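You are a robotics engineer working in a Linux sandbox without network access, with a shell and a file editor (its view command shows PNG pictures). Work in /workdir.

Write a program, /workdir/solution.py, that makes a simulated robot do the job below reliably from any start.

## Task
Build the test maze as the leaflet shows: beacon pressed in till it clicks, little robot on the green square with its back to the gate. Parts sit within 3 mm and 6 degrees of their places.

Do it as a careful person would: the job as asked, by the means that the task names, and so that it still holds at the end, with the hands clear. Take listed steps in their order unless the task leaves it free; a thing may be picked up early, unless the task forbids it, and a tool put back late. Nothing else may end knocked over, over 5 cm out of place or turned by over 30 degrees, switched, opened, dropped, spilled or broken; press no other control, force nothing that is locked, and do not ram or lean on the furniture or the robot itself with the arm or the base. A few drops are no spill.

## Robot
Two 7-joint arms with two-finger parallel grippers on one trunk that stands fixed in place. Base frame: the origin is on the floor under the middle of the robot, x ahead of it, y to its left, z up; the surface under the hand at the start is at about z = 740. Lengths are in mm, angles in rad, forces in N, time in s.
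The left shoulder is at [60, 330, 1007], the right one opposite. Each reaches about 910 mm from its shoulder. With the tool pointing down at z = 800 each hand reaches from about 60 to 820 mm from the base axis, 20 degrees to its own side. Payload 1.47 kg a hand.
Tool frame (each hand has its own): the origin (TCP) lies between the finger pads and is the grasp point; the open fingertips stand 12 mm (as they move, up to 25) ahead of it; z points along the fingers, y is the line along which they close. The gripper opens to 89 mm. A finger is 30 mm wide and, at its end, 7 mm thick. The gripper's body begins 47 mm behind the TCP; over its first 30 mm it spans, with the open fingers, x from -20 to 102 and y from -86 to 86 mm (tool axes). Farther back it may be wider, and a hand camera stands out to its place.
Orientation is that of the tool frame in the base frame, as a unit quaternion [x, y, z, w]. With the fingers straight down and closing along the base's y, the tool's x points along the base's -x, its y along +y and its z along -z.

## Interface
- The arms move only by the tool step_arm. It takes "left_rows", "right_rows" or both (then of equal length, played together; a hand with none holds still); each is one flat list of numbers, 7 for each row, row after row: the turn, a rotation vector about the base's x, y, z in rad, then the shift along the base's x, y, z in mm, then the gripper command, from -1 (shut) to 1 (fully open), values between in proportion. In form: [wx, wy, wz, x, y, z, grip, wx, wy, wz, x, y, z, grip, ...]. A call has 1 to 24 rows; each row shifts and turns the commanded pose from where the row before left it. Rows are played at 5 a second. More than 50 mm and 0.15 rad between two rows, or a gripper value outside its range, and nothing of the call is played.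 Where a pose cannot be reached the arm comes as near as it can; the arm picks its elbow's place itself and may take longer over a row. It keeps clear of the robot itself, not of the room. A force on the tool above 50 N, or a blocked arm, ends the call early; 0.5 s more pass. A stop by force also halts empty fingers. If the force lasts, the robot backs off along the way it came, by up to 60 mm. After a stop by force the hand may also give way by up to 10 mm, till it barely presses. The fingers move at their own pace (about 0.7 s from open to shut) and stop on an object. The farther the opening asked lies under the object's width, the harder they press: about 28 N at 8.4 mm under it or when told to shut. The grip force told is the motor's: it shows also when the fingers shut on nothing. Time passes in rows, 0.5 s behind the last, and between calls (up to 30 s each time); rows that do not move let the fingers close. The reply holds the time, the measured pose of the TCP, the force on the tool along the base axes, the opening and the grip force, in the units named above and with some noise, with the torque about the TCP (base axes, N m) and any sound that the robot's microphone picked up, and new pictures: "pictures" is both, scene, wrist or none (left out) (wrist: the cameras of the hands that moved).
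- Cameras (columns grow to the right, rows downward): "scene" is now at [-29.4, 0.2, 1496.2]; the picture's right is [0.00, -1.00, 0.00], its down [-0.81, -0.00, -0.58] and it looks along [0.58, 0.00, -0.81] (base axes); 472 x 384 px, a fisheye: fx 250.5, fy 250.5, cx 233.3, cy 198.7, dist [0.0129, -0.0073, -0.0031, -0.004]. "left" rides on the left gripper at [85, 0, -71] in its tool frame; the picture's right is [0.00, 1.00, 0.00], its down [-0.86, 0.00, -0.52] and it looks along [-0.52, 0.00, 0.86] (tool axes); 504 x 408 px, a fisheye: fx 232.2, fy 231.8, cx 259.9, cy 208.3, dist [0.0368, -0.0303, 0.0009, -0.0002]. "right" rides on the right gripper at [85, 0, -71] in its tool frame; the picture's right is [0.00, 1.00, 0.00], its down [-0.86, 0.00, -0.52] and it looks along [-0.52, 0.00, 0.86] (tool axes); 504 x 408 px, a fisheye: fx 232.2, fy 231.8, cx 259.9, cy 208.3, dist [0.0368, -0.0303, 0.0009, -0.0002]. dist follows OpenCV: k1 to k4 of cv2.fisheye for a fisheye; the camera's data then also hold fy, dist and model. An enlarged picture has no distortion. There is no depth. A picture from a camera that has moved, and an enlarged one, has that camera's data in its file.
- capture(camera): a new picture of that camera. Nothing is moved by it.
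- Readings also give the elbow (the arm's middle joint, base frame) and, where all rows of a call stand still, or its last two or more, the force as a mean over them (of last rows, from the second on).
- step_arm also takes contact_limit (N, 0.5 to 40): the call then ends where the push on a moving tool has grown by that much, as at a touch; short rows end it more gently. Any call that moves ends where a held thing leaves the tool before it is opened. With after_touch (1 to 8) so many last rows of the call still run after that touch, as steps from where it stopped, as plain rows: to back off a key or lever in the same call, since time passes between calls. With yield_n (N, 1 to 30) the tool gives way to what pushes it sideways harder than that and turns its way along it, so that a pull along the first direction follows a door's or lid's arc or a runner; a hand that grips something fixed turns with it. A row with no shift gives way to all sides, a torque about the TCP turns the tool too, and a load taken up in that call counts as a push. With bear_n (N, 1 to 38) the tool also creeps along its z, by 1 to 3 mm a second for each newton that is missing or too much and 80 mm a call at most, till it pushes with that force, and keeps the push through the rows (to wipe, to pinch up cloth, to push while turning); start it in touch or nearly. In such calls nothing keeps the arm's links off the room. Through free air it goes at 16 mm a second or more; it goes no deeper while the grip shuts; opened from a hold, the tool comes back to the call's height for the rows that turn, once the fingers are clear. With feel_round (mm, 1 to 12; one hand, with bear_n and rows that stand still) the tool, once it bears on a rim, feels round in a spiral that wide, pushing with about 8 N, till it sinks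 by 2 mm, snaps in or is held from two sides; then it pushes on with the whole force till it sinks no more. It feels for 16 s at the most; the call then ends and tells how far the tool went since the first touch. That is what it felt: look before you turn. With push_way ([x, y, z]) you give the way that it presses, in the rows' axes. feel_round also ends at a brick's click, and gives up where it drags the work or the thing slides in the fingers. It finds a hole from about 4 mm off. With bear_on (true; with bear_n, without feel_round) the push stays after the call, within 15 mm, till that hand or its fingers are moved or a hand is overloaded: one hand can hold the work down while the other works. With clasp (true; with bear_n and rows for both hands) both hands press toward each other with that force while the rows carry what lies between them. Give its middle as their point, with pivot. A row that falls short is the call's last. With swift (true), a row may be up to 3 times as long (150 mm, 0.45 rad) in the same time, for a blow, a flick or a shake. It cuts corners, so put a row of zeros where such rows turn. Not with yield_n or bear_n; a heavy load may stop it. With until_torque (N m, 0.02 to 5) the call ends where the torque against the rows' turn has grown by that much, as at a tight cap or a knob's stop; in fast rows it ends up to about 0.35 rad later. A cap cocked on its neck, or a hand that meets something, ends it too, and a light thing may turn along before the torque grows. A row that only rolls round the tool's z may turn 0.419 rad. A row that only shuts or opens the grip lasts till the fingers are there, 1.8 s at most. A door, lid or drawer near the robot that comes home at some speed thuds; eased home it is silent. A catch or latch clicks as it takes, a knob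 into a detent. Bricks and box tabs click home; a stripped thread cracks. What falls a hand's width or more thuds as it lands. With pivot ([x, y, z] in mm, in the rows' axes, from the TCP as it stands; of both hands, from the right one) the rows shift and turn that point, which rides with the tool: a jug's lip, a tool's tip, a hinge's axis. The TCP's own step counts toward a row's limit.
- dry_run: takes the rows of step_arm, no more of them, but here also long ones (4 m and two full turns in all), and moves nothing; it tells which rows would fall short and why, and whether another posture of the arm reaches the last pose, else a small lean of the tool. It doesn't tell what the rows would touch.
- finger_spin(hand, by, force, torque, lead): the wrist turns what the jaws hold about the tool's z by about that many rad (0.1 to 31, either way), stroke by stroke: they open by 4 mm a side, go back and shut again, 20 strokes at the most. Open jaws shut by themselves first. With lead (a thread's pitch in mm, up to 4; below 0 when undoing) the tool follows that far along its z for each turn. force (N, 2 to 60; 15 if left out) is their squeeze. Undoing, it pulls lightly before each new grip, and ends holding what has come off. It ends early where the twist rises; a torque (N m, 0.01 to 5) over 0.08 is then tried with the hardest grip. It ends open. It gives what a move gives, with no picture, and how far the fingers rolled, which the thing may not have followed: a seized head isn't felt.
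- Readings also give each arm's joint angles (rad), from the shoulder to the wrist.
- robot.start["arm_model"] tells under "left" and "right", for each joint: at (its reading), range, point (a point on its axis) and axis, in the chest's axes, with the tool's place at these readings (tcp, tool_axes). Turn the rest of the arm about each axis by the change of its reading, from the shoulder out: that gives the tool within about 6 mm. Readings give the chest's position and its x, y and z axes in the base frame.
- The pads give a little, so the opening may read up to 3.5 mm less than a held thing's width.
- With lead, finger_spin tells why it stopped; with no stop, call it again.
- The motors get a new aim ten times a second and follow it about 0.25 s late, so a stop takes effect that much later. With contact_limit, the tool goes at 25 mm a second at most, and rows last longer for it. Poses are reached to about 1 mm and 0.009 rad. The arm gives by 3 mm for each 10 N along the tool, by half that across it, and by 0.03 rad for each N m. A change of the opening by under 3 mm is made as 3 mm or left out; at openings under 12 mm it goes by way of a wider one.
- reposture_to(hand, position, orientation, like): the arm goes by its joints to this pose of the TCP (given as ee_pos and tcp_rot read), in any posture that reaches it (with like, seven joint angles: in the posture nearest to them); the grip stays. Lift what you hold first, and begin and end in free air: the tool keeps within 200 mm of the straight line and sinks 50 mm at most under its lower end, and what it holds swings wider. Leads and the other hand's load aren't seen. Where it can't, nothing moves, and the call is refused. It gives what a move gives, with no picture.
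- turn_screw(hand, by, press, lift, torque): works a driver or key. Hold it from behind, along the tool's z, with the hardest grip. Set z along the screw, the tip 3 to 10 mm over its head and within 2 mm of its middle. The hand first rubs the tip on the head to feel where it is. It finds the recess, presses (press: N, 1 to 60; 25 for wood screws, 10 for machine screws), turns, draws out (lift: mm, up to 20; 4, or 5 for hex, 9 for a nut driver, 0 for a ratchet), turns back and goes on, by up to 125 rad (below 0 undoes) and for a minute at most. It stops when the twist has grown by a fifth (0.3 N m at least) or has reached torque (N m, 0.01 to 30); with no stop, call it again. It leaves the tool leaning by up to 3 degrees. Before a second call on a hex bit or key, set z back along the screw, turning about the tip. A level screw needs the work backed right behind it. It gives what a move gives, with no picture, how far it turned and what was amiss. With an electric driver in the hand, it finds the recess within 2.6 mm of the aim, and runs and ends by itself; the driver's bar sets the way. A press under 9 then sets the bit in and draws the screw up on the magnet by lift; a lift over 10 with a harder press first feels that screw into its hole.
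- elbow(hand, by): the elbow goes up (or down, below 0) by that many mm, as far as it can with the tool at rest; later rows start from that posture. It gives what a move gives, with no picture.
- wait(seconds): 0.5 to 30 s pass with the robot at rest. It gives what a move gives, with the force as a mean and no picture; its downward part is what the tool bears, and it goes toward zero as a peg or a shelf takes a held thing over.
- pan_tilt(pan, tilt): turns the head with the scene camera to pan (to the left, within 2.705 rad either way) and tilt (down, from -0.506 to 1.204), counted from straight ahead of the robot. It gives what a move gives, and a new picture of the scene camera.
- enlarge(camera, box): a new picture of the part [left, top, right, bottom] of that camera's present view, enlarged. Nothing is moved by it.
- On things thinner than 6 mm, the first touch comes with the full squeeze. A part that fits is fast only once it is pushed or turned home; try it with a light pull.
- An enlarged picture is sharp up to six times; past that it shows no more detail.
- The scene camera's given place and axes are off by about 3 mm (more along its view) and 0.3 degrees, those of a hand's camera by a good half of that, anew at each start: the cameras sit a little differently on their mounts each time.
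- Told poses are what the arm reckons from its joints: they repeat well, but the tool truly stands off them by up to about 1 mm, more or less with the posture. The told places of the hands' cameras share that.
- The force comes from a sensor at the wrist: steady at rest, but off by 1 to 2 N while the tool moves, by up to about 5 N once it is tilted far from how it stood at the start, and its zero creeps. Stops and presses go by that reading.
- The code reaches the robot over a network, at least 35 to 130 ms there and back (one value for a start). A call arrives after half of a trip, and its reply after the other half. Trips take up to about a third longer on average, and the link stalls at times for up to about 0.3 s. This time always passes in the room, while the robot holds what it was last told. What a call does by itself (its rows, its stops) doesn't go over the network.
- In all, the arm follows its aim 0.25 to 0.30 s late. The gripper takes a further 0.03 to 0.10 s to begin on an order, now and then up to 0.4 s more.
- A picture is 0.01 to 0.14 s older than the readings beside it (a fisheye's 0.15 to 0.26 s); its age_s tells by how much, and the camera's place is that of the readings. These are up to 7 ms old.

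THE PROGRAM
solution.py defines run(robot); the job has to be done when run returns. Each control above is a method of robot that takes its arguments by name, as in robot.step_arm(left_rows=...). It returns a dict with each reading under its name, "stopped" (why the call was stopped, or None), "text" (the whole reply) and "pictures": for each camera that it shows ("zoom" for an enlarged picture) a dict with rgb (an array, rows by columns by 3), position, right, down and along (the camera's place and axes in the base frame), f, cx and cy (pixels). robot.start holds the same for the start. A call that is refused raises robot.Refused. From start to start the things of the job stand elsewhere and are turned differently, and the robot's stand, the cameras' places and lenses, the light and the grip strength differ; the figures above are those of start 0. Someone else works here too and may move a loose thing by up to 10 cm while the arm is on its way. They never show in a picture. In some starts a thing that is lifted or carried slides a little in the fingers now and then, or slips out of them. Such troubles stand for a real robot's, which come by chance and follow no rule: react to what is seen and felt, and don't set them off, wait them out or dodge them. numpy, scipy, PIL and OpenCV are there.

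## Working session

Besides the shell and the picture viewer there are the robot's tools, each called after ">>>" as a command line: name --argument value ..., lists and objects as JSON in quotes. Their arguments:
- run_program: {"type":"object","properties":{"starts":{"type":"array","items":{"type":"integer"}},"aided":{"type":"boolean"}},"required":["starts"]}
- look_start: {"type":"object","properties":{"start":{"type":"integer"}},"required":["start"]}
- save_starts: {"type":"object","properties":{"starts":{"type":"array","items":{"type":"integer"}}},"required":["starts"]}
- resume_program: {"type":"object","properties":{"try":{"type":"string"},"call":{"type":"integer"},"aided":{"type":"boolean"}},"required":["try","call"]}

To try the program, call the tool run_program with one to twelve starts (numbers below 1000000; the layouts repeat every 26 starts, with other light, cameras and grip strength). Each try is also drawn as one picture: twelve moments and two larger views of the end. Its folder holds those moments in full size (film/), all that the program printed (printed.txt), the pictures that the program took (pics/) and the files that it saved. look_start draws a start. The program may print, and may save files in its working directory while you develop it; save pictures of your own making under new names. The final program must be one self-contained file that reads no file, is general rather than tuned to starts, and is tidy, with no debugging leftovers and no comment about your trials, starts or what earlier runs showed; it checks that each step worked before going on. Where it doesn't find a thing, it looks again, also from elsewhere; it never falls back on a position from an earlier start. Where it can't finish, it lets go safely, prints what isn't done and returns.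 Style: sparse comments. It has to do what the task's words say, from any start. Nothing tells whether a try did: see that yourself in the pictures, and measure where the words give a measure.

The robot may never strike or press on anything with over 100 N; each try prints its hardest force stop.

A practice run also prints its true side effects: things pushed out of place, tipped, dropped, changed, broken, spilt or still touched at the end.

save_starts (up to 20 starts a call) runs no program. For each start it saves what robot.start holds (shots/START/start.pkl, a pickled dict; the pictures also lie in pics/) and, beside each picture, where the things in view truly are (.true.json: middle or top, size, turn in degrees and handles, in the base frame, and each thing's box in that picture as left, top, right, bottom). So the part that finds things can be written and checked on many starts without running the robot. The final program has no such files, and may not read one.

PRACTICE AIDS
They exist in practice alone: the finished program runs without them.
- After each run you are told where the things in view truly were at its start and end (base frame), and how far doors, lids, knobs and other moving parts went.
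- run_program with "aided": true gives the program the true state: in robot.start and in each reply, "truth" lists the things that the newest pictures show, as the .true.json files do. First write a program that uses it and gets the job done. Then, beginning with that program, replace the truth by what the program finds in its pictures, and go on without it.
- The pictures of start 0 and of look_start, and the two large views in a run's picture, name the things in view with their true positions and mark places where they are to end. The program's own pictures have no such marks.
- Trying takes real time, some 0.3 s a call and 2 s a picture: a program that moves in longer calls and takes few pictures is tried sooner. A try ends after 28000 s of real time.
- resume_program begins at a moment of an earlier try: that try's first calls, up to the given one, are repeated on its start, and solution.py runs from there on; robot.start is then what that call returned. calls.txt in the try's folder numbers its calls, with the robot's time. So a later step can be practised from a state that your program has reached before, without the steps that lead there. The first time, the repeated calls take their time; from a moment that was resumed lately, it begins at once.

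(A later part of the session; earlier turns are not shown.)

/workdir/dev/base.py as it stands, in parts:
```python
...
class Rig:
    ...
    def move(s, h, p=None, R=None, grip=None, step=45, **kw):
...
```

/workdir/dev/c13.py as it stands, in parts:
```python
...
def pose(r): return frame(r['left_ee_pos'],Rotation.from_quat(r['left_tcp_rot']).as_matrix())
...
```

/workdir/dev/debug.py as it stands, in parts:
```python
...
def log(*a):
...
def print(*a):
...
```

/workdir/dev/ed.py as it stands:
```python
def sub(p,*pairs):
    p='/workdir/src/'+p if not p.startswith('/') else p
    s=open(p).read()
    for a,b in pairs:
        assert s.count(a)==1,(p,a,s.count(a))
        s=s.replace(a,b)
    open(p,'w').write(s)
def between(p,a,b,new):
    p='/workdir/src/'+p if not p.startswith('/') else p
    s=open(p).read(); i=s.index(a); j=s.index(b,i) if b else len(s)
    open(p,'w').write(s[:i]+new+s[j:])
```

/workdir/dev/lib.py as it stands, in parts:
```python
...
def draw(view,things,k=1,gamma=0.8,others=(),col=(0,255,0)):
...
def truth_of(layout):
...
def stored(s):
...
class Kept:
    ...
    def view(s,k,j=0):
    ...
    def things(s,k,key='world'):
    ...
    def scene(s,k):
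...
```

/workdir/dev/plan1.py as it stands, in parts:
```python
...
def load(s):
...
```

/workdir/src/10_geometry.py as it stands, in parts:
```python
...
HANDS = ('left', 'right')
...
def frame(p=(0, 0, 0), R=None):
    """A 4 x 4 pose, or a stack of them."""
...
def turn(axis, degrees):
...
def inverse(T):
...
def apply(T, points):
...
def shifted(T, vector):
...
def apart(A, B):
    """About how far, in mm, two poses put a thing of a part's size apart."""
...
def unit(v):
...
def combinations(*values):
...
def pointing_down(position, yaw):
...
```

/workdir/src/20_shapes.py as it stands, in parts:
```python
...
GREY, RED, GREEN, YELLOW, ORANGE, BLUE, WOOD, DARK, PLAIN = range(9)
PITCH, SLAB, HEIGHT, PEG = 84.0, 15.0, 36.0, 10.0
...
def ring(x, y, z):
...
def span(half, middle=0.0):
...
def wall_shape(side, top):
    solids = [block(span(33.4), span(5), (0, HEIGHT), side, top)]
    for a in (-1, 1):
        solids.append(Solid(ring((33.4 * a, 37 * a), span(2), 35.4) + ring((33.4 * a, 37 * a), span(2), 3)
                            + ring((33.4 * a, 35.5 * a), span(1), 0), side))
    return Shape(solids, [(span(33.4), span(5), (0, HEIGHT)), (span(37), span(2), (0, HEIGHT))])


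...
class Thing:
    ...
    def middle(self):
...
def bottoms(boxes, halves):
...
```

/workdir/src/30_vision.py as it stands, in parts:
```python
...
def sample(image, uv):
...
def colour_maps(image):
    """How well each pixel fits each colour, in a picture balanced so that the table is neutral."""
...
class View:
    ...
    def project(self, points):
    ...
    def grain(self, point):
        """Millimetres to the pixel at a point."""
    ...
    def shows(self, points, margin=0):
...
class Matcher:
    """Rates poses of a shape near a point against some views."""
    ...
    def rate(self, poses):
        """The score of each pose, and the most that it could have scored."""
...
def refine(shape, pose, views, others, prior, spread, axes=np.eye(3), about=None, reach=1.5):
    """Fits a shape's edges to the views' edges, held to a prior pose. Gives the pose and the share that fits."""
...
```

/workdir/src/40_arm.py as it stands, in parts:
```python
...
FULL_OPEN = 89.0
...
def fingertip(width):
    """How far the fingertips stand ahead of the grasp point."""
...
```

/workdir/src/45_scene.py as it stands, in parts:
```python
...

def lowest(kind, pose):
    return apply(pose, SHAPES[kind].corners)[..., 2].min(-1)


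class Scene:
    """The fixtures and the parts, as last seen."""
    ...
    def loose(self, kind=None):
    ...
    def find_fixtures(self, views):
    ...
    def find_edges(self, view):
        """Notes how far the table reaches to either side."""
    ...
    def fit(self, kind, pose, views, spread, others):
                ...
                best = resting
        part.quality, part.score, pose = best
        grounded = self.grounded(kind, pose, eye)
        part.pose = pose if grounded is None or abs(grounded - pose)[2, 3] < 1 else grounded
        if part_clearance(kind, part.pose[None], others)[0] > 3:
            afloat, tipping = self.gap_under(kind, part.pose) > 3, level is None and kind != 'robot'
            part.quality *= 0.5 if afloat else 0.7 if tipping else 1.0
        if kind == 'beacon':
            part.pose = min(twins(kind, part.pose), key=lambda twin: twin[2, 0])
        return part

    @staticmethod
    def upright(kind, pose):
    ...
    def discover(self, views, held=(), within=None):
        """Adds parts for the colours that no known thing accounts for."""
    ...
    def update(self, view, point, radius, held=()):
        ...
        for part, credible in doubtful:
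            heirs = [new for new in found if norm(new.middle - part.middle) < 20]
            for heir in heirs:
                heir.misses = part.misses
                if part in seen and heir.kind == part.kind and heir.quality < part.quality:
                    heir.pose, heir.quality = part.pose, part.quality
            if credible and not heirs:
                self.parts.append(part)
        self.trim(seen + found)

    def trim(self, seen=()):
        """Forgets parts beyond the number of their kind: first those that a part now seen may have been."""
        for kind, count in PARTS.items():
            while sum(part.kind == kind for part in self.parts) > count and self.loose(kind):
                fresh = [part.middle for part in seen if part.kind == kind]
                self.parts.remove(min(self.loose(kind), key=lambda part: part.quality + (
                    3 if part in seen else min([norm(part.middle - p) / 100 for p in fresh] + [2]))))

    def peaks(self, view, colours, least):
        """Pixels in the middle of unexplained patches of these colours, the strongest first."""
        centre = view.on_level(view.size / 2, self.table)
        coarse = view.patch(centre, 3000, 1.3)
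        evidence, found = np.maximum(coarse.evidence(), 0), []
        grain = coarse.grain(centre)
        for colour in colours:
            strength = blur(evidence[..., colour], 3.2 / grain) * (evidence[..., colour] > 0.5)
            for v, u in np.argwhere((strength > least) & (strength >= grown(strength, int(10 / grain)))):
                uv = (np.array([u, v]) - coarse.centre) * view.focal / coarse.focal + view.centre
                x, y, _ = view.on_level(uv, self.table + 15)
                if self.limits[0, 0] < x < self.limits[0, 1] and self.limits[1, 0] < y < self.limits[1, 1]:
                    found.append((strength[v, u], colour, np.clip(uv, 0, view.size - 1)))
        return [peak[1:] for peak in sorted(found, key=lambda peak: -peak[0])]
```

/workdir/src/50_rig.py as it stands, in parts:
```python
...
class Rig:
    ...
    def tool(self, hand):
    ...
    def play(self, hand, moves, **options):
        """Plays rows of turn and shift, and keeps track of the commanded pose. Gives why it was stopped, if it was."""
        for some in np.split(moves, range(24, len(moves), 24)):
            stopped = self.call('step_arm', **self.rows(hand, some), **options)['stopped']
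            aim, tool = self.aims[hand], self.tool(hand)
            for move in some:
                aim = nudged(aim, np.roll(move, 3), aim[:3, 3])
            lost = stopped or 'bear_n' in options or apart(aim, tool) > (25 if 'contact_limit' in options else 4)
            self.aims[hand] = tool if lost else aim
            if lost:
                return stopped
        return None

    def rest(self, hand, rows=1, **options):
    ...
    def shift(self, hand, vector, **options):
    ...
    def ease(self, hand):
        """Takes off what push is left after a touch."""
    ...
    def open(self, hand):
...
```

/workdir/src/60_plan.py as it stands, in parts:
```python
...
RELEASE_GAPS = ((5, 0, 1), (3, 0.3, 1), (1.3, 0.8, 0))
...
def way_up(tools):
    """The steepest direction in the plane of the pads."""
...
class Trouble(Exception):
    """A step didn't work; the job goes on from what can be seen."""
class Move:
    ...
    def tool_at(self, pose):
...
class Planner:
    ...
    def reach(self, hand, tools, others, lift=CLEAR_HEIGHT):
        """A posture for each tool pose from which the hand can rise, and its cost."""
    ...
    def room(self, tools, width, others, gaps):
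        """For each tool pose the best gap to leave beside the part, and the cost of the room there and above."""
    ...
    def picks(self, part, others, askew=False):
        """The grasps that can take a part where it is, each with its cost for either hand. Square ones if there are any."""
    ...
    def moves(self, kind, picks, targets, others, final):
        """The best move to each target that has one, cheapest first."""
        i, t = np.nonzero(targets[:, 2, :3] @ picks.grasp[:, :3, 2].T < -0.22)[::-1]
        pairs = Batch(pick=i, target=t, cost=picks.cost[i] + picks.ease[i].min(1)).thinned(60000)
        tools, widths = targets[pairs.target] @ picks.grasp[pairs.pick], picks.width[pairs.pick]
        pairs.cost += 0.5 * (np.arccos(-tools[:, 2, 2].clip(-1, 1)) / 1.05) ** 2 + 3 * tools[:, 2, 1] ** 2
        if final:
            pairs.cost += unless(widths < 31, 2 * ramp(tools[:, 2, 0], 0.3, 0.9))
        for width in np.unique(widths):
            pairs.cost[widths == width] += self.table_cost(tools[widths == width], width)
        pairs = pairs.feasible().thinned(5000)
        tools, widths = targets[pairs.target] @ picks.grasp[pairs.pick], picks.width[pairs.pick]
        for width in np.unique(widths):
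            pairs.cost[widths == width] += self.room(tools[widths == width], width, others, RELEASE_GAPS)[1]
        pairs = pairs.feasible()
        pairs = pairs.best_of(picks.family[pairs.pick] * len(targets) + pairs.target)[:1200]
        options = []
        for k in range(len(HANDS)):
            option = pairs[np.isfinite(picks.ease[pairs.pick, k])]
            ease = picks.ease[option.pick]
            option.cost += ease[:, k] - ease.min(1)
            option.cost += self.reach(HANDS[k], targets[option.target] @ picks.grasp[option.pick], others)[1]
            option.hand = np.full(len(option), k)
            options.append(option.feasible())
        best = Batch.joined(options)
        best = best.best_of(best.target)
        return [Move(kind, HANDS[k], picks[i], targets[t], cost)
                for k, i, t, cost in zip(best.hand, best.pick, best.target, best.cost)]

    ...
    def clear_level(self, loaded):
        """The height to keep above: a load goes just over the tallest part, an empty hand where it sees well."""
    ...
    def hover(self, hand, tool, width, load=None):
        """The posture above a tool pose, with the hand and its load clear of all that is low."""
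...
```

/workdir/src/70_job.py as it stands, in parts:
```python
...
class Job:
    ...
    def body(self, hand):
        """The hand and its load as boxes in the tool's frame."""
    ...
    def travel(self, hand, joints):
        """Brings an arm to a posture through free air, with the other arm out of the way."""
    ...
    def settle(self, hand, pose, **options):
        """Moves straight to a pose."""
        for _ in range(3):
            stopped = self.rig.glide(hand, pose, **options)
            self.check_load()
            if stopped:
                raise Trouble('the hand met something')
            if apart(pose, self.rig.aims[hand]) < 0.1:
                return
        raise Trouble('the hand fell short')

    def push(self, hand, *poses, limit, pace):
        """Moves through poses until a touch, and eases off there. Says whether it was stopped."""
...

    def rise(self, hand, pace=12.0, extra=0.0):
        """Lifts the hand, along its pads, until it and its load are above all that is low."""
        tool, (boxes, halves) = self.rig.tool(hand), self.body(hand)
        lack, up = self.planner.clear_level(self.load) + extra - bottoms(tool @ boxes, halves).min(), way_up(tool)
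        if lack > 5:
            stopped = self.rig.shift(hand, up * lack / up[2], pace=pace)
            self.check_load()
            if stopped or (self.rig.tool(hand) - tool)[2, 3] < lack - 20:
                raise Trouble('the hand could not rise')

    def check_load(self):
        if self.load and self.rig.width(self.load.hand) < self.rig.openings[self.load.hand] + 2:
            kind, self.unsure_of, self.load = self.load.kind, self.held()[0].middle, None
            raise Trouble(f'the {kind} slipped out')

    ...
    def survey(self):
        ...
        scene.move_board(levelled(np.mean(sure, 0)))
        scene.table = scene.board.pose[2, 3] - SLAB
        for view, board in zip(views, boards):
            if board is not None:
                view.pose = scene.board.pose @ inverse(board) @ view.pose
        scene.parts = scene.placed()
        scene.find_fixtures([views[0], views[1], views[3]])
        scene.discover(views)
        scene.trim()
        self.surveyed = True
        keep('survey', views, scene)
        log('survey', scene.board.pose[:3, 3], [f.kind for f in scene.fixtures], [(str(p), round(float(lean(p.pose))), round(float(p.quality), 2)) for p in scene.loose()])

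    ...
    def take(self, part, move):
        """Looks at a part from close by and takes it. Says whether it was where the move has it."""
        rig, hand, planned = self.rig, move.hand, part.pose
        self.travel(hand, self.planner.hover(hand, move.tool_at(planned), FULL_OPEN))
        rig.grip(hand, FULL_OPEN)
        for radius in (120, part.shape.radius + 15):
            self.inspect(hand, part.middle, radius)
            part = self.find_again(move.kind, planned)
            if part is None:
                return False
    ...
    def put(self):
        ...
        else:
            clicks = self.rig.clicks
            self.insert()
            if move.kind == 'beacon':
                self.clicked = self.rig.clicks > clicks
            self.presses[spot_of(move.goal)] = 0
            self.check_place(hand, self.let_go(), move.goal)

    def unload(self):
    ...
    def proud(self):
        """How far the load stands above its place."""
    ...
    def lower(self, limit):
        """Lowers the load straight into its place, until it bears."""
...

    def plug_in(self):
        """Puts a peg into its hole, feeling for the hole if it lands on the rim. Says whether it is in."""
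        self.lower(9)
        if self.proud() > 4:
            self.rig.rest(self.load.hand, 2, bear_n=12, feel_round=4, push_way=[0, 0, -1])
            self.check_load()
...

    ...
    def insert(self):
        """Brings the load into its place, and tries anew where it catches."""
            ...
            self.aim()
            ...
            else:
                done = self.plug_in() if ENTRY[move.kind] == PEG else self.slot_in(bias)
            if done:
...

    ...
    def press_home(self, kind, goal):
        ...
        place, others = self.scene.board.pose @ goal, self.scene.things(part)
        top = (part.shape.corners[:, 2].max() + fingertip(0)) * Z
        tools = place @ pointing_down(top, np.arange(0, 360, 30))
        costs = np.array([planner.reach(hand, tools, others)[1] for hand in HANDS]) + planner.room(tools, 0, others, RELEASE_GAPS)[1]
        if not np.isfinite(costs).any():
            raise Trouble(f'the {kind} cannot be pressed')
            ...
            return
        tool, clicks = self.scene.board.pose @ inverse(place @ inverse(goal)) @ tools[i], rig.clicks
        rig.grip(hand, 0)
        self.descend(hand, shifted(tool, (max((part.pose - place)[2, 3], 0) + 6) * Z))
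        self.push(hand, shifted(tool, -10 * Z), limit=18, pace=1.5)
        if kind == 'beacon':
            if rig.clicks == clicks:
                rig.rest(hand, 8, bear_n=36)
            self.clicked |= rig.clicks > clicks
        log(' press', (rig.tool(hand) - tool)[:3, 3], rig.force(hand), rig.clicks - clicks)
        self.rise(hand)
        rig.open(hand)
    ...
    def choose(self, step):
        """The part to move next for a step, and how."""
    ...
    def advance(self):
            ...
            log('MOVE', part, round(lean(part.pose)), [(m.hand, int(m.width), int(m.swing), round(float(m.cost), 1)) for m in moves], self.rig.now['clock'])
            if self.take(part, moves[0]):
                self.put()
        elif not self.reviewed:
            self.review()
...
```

View /workdir/pics/m.png

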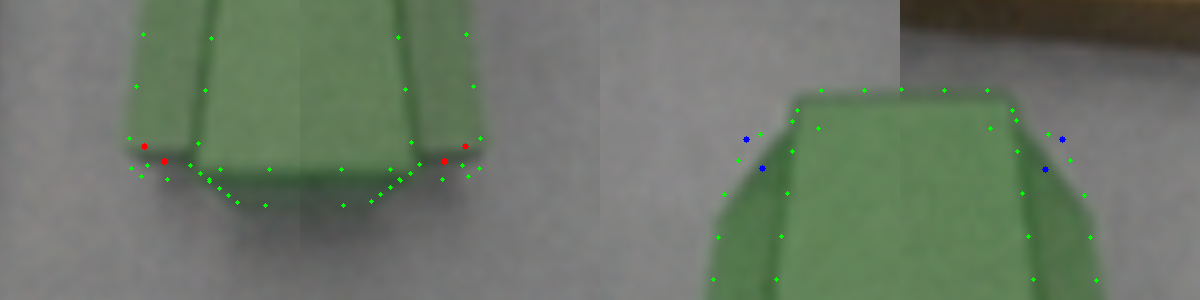

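```bash
cd /workdir && export OMP_NUM_THREADS=1 && cat > /tmp/e.py <<'E'
exec(open('/workdir/dev/ed.py').read())
sub('20_shapes.py',("""ring((33.4 * a, 37 * a), span(2), 35.4) + ring((33.4 * a, 37 * a), span(2), 3)
                            + ring((33.4 * a, 35.5 * a), span(1), 0), side))""","""ring((33.4 * a, 37 * a), span(2), 34.7) + ring((33.4 * a, 37 * a), span(2), 5.2)
                            + ring((33.4 * a, 34.5 * a), span(1), 1.2), side))"""))
E
python3 /tmp/e.py; cat > /tmp/a.py <<'E'
exec(open('/workdir/dev/lib.py').read())
def ev(pose,view,xs,zs,ys=(-2,0,2)):
    poses=np.array([pose, pose @ frame(HEIGHT * Z) @ turn(X, 180)])
    pts=apply(poses, combinations(np.r_[xs,-np.array(xs)],ys,zs))
    g=colour_maps(sample(view.image,view.project(pts)))[...,GREEN]
    return (g[0]-g[1]).mean()
K=Kept('024_start53')
opts=(((36.3,),(33.2,33.8)),((36.3,),(33.5,)),((35.9,36.5),(33.,33.8)))
for k in (189,191,194,195):
    v=K.view(k); g=[t for t in K.things(k)+K.things(k,'extra') if t.kind=='gate'][0]
    print(g.pose[:3,2],v.grain(g.middle),np.array([ev(g.pose,v,*o) for o in opts]))
    for p in (g.pose, g.pose @ frame(HEIGHT * Z) @ turn(X, 180)):
        q,sh=refine(g.shape,p,[v],[],p,(2,2,.4,.1,.1,5))
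        m=Matcher([v],g.middle,50,0.3).choose(g.shape,1000,q,[]); s,mo=m.rate(q[None]); print('   ',sh,s/mo,np.array([ev(q,v,*o) for o in opts]))
        if k==191 and p is g.pose:
            im=draw(v,[Thing('gate',q)],4); uv=v.project(g.middle)*4; cv2.imwrite('/workdir/pics/m.png',im[int(uv[1])-300:int(uv[1])+300,int(uv[0])-500:int(uv[0])+500])
for s in (1,11):
    ms,B=stored(s); sc=Scene(Thing('board',B)); sc.find_edges(ms[0]); sc.find_fixtures(ms); sc.discover(ms)
    g=sc.loose('gate')[0]; print(s,g,g.pose[:3,2],[t for t in truth_of(s) if 'gate' in t['name']][0]['yaw'])
    for v in ms:
        if v.shows(g.middle[None])[0]: print('  ',v.grain(g.middle),np.array([ev(g.pose,v,*o) for o in opts]))
E
python3 /tmp/a.py
```

```text
[ 0.08 -1.   -0.  ] 0.7957900263082357 [0.68 0.69 0.59]
    0.671957671957672 [0.92] [0.64 0.62 0.54]
    0.6594594594594595 [0.92] [-0.64 -0.61 -0.54]
[ 0.09 -1.    0.  ] 0.3621803355928208 [0.35 0.33 0.31]
    0.7566137566137566 [0.92] [0.39 0.33 0.36]
    0.6956521739130435 [0.92] [-0.36 -0.33 -0.33]
[ 0.02 -0.    1.  ] 0.28319726128016137 [ 0.03 -0.19 -0.12]
    0.6825396825396826 [0.8] [ 0.04 -0.07 -0.03]
    0.644808743169399 [0.79] [-0.04  0.08  0.03]
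[0.01 0.   1.  ] 0.28081447569977575 [0.51 0.57 0.44]
    0.6931216931216931 [0.78] [0.49 0.57 0.46]
    0.644808743169399 [0.77] [-0.49 -0.58 -0.45]
1 gate at [533, -372, 745] [ 0.09 -1.   -0.  ] -175.0
   0.8511820438234886 [0.55 0.62 0.5 ]
   0.8592077427107047 [0.24 0.25 0.16]
11 gate at [505, -319, 745] [ 0.53 -0.85 -0.  ] 32.0
   0.8552328619077787 [0.67 0.67 0.65]
   0.8654013926949542 [0.5  0.53 0.45]
```

View /workdir/pics/m.png

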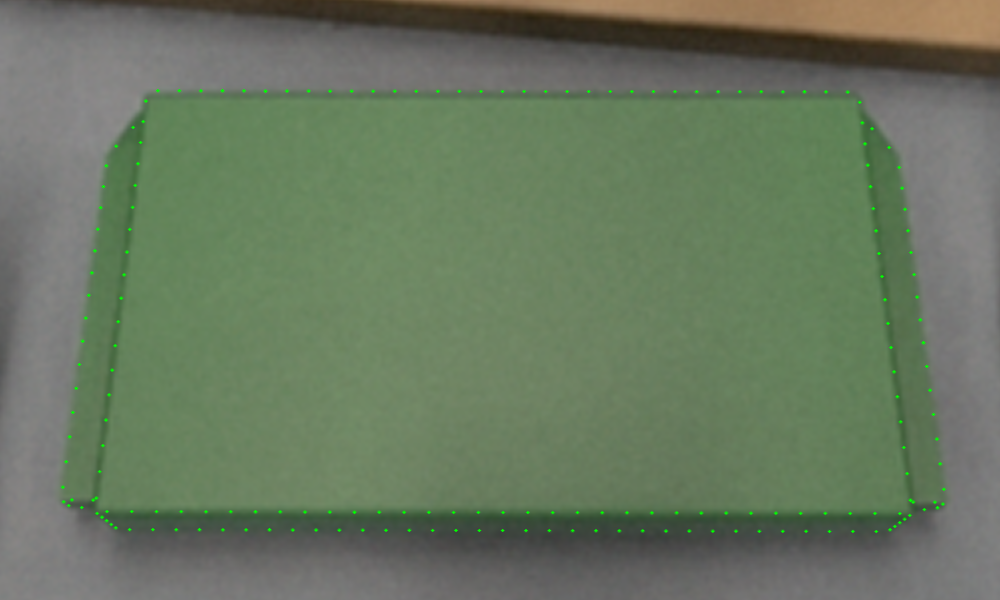

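```bash
cd /workdir && cat > /tmp/e.py <<'E'
exec(open('/workdir/dev/ed.py').read())
sub('45_scene.py',
("""def lowest(kind, pose):""",'''def right_way_up(pose, views):
    """The gate's pose, turned over if need be: its tongues are square at the top and chamfered at the foot."""
    poses = np.array([pose, pose @ frame(HEIGHT * Z) @ turn(X, 180)])
    corners = apply(poses, combinations((-36.3, 36.3), (-2, 0, 2), (33.2, 33.8)))
    green = np.mean([colour_maps(sample(view.image, view.project(corners)))[..., GREEN] for view in views], (0, 2))
    return poses[(green + 0.3 * poses[:, 2, 2] + (0.08, 0)).argmax()]


def lowest(kind, pose):'''),
("""twin[2, 0])
        return part""","""twin[2, 0])
        if kind == 'gate':
            part.pose = right_way_up(part.pose, patches)
        return part"""),
("""        self.trim(seen + found)
""",""))
between('45_scene.py','    def trim(self','    def peaks','')
sub('50_rig.py',
("""        for some in np.split(moves, range(24, len(moves), 24)):
""","""        # Rows count in tenths of a millimetre.
        moves = np.c_[moves[:, :3], np.diff(np.cumsum(moves[:, 3:], 0).round(1), axis=0, prepend=0)]
        for some in np.split(moves, range(24, len(moves), 24)):
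"""),
("""(25 if 'contact_limit' in options else 4)""","""(45 if 'contact_limit' in options else 4)"""))
sub('60_plan.py',
("""            option.cost += ease[:, k] - ease.min(1)
""","""            option.cost += self.reach(HANDS[k], picks.tool[option.pick], others)[1] - ease.min(1)
"""),
("""            ease = picks.ease[option.pick]
""",""),(" - ease.min(1)\n"," - picks.ease[option.pick].min(1)\n"))
sub('70_job.py',
("""        scene.trim()
""",""),
("""            if apart(pose, self.rig.aims[hand]) < 0.1:""","""            if apart(pose, self.rig.aims[hand]) < 0.2:"""),
)
between('70_job.py','    def rise(self','    def check_load','''    def bear_down(self, hand, most):
        """Pushes straight down, harder step by step, until a click or this force. The arm's give aside is made up for."""
        rig = self.rig
        spot, free, clicks = rig.tool(hand), rig.force(hand), rig.clicks
        for _ in range(16):
            force = rig.force(hand) - free
            if rig.clicks > clicks or force[2] > most or (spot - rig.tool(hand))[2, 3] > 12:
                break
            aside = ((spot - rig.tool(hand))[:3, 3] + 0.4 * force) * (1, 1, 0)
            rig.shift(hand, aside - 2.5 * Z, contact_limit=20)
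            log('  bear', (rig.tool(hand) - spot)[:3, 3], rig.force(hand) - free, (rig.aims[hand] - spot)[:3, 3])
        rig.ease(hand)
        self.clicked |= rig.clicks > clicks
        self.check_load()

    def rise(self, hand, pace=12.0, extra=0.0):
        """Lifts the hand, along its pads, until it and its load are above all that is low."""
        for _ in range(4):
            tool, (boxes, halves) = self.rig.tool(hand), self.body(hand)
            lack, up = self.planner.clear_level(self.load) + extra - bottoms(tool @ boxes, halves).min(), way_up(tool)
            if lack < 5:
                return
            self.rig.shift(hand, up * lack / up[2], pace=pace)
            self.check_load()
        if lack > 20:
            raise Trouble('the hand could not rise')

''')
sub('70_job.py',
("""            clicks = self.rig.clicks
            self.insert()
            if move.kind == 'beacon':
                self.clicked = self.rig.clicks > clicks
""","""            clicks = self.rig.clicks
            self.insert()
            if move.kind == 'beacon':
                self.clicked = self.rig.clicks > clicks
                if not self.clicked:
                    self.bear_down(hand, 25)
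"""),
("""        tools = place @ pointing_down(top, np.arange(0, 360, 30))
        costs = np.array([planner.reach(hand, tools, others)[1] for hand in HANDS]) + planner.room(tools, 0, others, RELEASE_GAPS)[1]
""","""        yaws, tilts = combinations(range(0, 360, 30), (0, -10, 10, -20, 20)).T
        tools = place @ pointing_down(top, yaws) @ turn(Y, tilts) @ frame(-fingertip(0) * Z)
        costs = np.array([planner.reach(hand, tools, others, 70)[1] for hand in HANDS]) + (tilts / 12) ** 2
        costs += planner.room(tools, 0, others, RELEASE_GAPS)[1]
"""),
("top = (part.shape.corners[:, 2].max() + fingertip(0)) * Z","top = part.shape.corners[:, 2].max() * Z"),
("""        tool, clicks = self.scene.board.pose @ inverse(place @ inverse(goal)) @ tools[i], rig.clicks
""","""        tool = self.scene.board.pose @ goal @ inverse(place) @ tools[i]
"""),
("""        self.push(hand, shifted(tool, -10 * Z), limit=18, pace=1.5)
        if kind == 'beacon':
            if rig.clicks == clicks:
                rig.rest(hand, 8, bear_n=36)
            self.clicked |= rig.clicks > clicks
        log(' press', (rig.tool(hand) - tool)[:3, 3], rig.force(hand), rig.clicks - clicks)
""","""        self.push(hand, shifted(tool, -10 * Z), limit=6, pace=1.5)
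        self.bear_down(hand, 35 if kind == 'beacon' else 15)
        log(' press', (rig.tool(hand) - tool)[:3, 3], rig.force(hand), self.clicked)
"""),
("""            if self.take(part, moves[0]):
                self.put()
""","""            if self.take(part, moves[0]):
                self.put()
"""),
("""        self.travel(hand, self.planner.hover(hand, move.tool_at(planned), FULL_OPEN))
""","""        part.misses.append(move.tool_at(planned))
        self.travel(hand, self.planner.hover(hand, move.tool_at(planned), FULL_OPEN))
        part.misses.pop()
"""))
E
python3 /tmp/e.py && grep -n "def combinations" -A4 src/10_geometry.py && grep -n "def turn" -A6 src/10_geometry.py && grep -n "MOVE beacon" -A40 runs/024_start52/debug.txt | grep -n '\[k\|MOVE\|seat'; cat dev/mk.sh; grep -n "resume\|MODEL" dev/*.py | cut -c1-150
```

```text
91:def combinations(*values):
92-    return np.array(list(itertools.product(*values)), float)
93-
94-
95-def heading(T):
32:def turn(axis, degrees):
33-    return frame(R=rotation(np.radians(degrees)[..., None] * axis))
34-
35-
36-def rotvec(R):
37-    return Rotation.from_matrix(R.reshape(-1, 3, 3)).as_rotvec().reshape(R.shape[:-1])
38-
1:182:MOVE beacon at [435, 416, 751] 90 [('left', 24, 0, 5.8)] 316.7
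2:183-   [k059 inspect c209]
5:186-   [k061 inspect c212]
7:188:MOVE beacon at [436, 416, 750] 90 [('left', 24, 0, 6.9)] 329.2
8:189-   [k063 inspect c216]
11:192-   [k065 inspect c219]
18:199-   [k066 load c228]
20:201-   [k067 aim c228]
25:206-   [k068 load c232]
27:208-   [k069 aim c232]
29:210- seat 9 [ 1.04 -0.92  9.43] [ 0.1 -0.5  0. ] True
34:215-   [k070 load c236]
38:219-   [k071 placed c241]
41:222-   [k072 placed c246]
#!/bin/sh
cd /workdir && cat src/*.py dev/debug.py $1 dev/wrap.py > solution.py && python3 -m pyflakes solution.py 2>/dev/null | head; python3 -c "import ast;ast.parse(open('/workdir/solution.py').read())"
dev/model.py:1:MODEL={'arm_model': {'left': {'at': [0.466, -0.11694, 0.02827, 2.08008, 0.00332, 1.17897, -2.64854], 'range': [[-3.05433, 3.05433], [-2
```

```bash
cd /workdir && cat > /tmp/e.py <<'E'
exec(open('/workdir/dev/ed.py').read())
sub('70_job.py',
("""        rig.ease(hand)
        self.clicked |= rig.clicks > clicks
        self.check_load()
""","""        rig.ease(hand)
        self.check_load()
        return rig.clicks > clicks
"""),
('''"""Pushes straight down, harder step by step, until a click or this force. The arm's give aside is made up for."""''',
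 '''"""Pushes down, harder step by step and making up for the arm's give aside. Says whether it clicked."""'''),
("""                self.clicked = self.rig.clicks > clicks
                if not self.clicked:
                    self.bear_down(hand, 25)
""","""                self.clicked = self.rig.clicks > clicks or self.bear_down(hand, 25)
"""),
("""        self.bear_down(hand, 35 if kind == 'beacon' else 15)
""","""        if kind == 'beacon':
            self.clicked |= self.bear_down(hand, 35)
        else:
            self.bear_down(hand, 12)
"""))
E
python3 /tmp/e.py; sed -n 188,218p runs/024_start52/debug.txt | cut -c1-200; python3 dev/mont.py 2 700 runs/024_start52/k065_inspect.jpg runs/024_start52/k068_load.jpg runs/024_start52/k069_aim.jpg runs/024_start52/k070_load.jpg
```

```text
MOVE beacon at [436, 416, 750] 90 [('left', 24, 0, 6.9)] 329.2
   [k063 inspect c216]
  seen [0.38 0.53 0.24] [-0.32 -0.02  0.01] 0.74
  descend False [-0.24  0.01 -0.15]
   [k065 inspect c219]
  seen [-0.25  0.04 -0.35] [-0.28 -0.02  0.04] 0.77
  descend False [-0.05 -0.01  0.35]
  grip 23.9 [-0.4  0.6 -0.1]
  carried None 1.2478592088277143 [-0.57  0.27  0.88  0.04 -0.82 -0.2   0.42]
  fits [(0.6, 0.72), (1.0, 0.65), (1.0, 0.65), (1.0, 0.64), (2.6, 0.66), (2.6, 0.68)]
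  load [ 0.27 -0.2   0.05] [ 0.26  0.05 -0.28] 0.72
   [k066 load c228]
  board [ 0.18  0.22 -0.52] [ 0.04 -0.17  0.09] 0.72 0.72
   [k067 aim c228]
 aim [ -0.37   0.2  -50.92] [-0.   -0.56  0.07]
  descend False [ 0.16 -0.51  0.09]
  fits [(0.4, 0.67), (3.0, 0.58), (2.8, 0.61), (2.2, 0.65), (4.0, 0.57), (1.0, 0.68)]
  load [-0.21 -0.22  0.02] [ 0.17 -0.96 -0.12] 0.68
   [k068 load c232]
  board [-0.46 -0.28  0.12] [-0.04  0.12 -0.13] 0.74 0.74
   [k069 aim c232]
 aim [ 0.01 -1.17  0.03] [ 0.92 -0.08 -0.09]
 seat 9 [ 1.04 -0.92  9.43] [ 0.1 -0.5  0. ] True
      >> the left tool went since the first touch: [-0.6, -2.9, -8.8]
      >> stopped in row 2 (left hand): it sank and bears again, or is held from two sides; the commanded pose is now the measured one
  fits [(0.4, 0.88), (4.9, 0.64), (6.6, 0.67), (3.4, 0.7), (2.7, 0.7), (11.0, 0.56)]
  load [-0.03  0.07 -0.18] [-0.02  0.32  0.04] 0.88
   [k070 load c236]
 felt [ 0.16 -4.99  1.29]
  release 5.0 33.4
  board [-0.11 -0.04 -0.03] [ 0.06  0.08 -0.02] 0.76 0.75
```

View /workdir/pics/m.png

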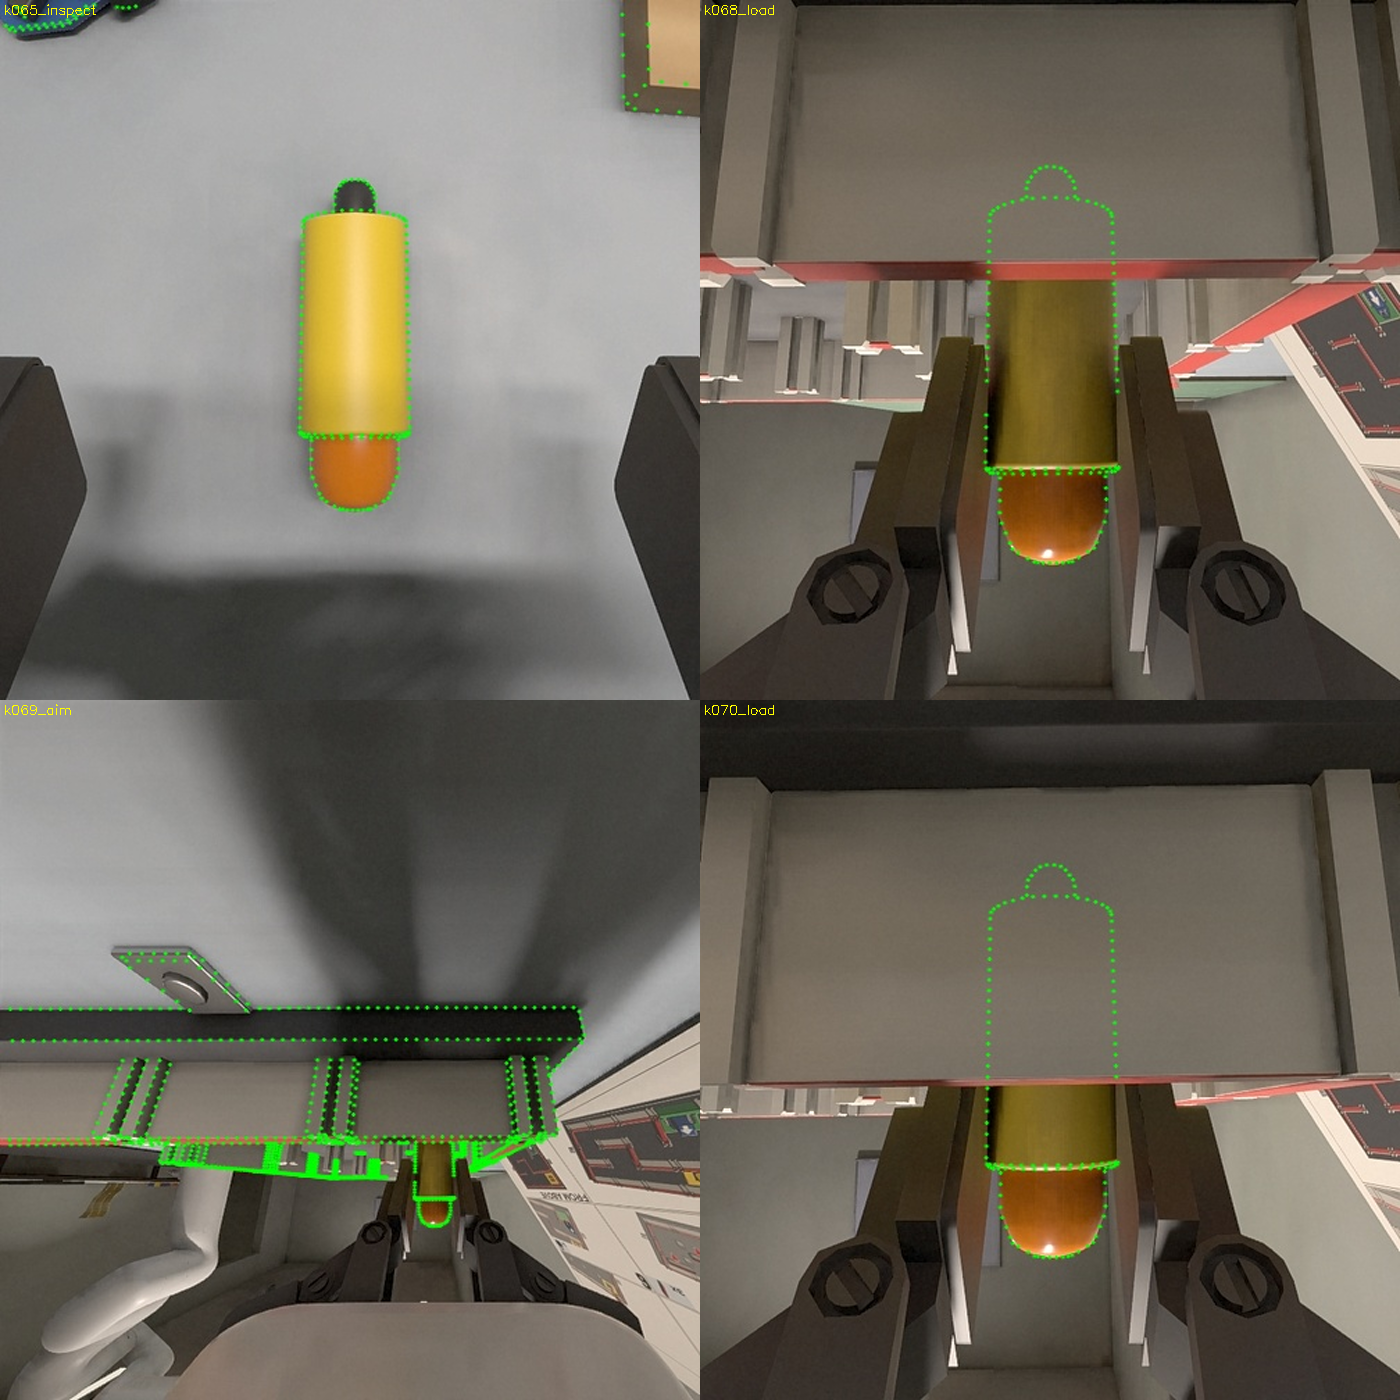

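```bash
cd /workdir && cat > /tmp/e.py <<'E'
exec(open('/workdir/dev/ed.py').read())
sub('70_job.py',
("""    def plug_in(self):
        \"\"\"Puts a peg into its hole, feeling for the hole if it lands on the rim. Says whether it is in.\"\"\"
        self.lower(9)
        if self.proud() > 4:
            self.rig.rest(self.load.hand, 2,""","""    def plug_in(self, bias):
        \"\"\"Puts a peg into its hole, feeling for the hole if it lands on the rim. Says whether it is in.\"\"\"
        hand = self.load.hand
        if bias:
            self.rig.shift(hand, 2.5 * bias * unit(np.cross(self.rig.tool(hand)[:3, 1], Z)))
        self.lower(9)
        if self.proud() > 4:
            self.rig.rest(hand, 2,"""),
("self.plug_in() if","self.plug_in(bias) if"))
E
python3 /tmp/e.py; sh dev/mk.sh
```

```text
(no output)
```

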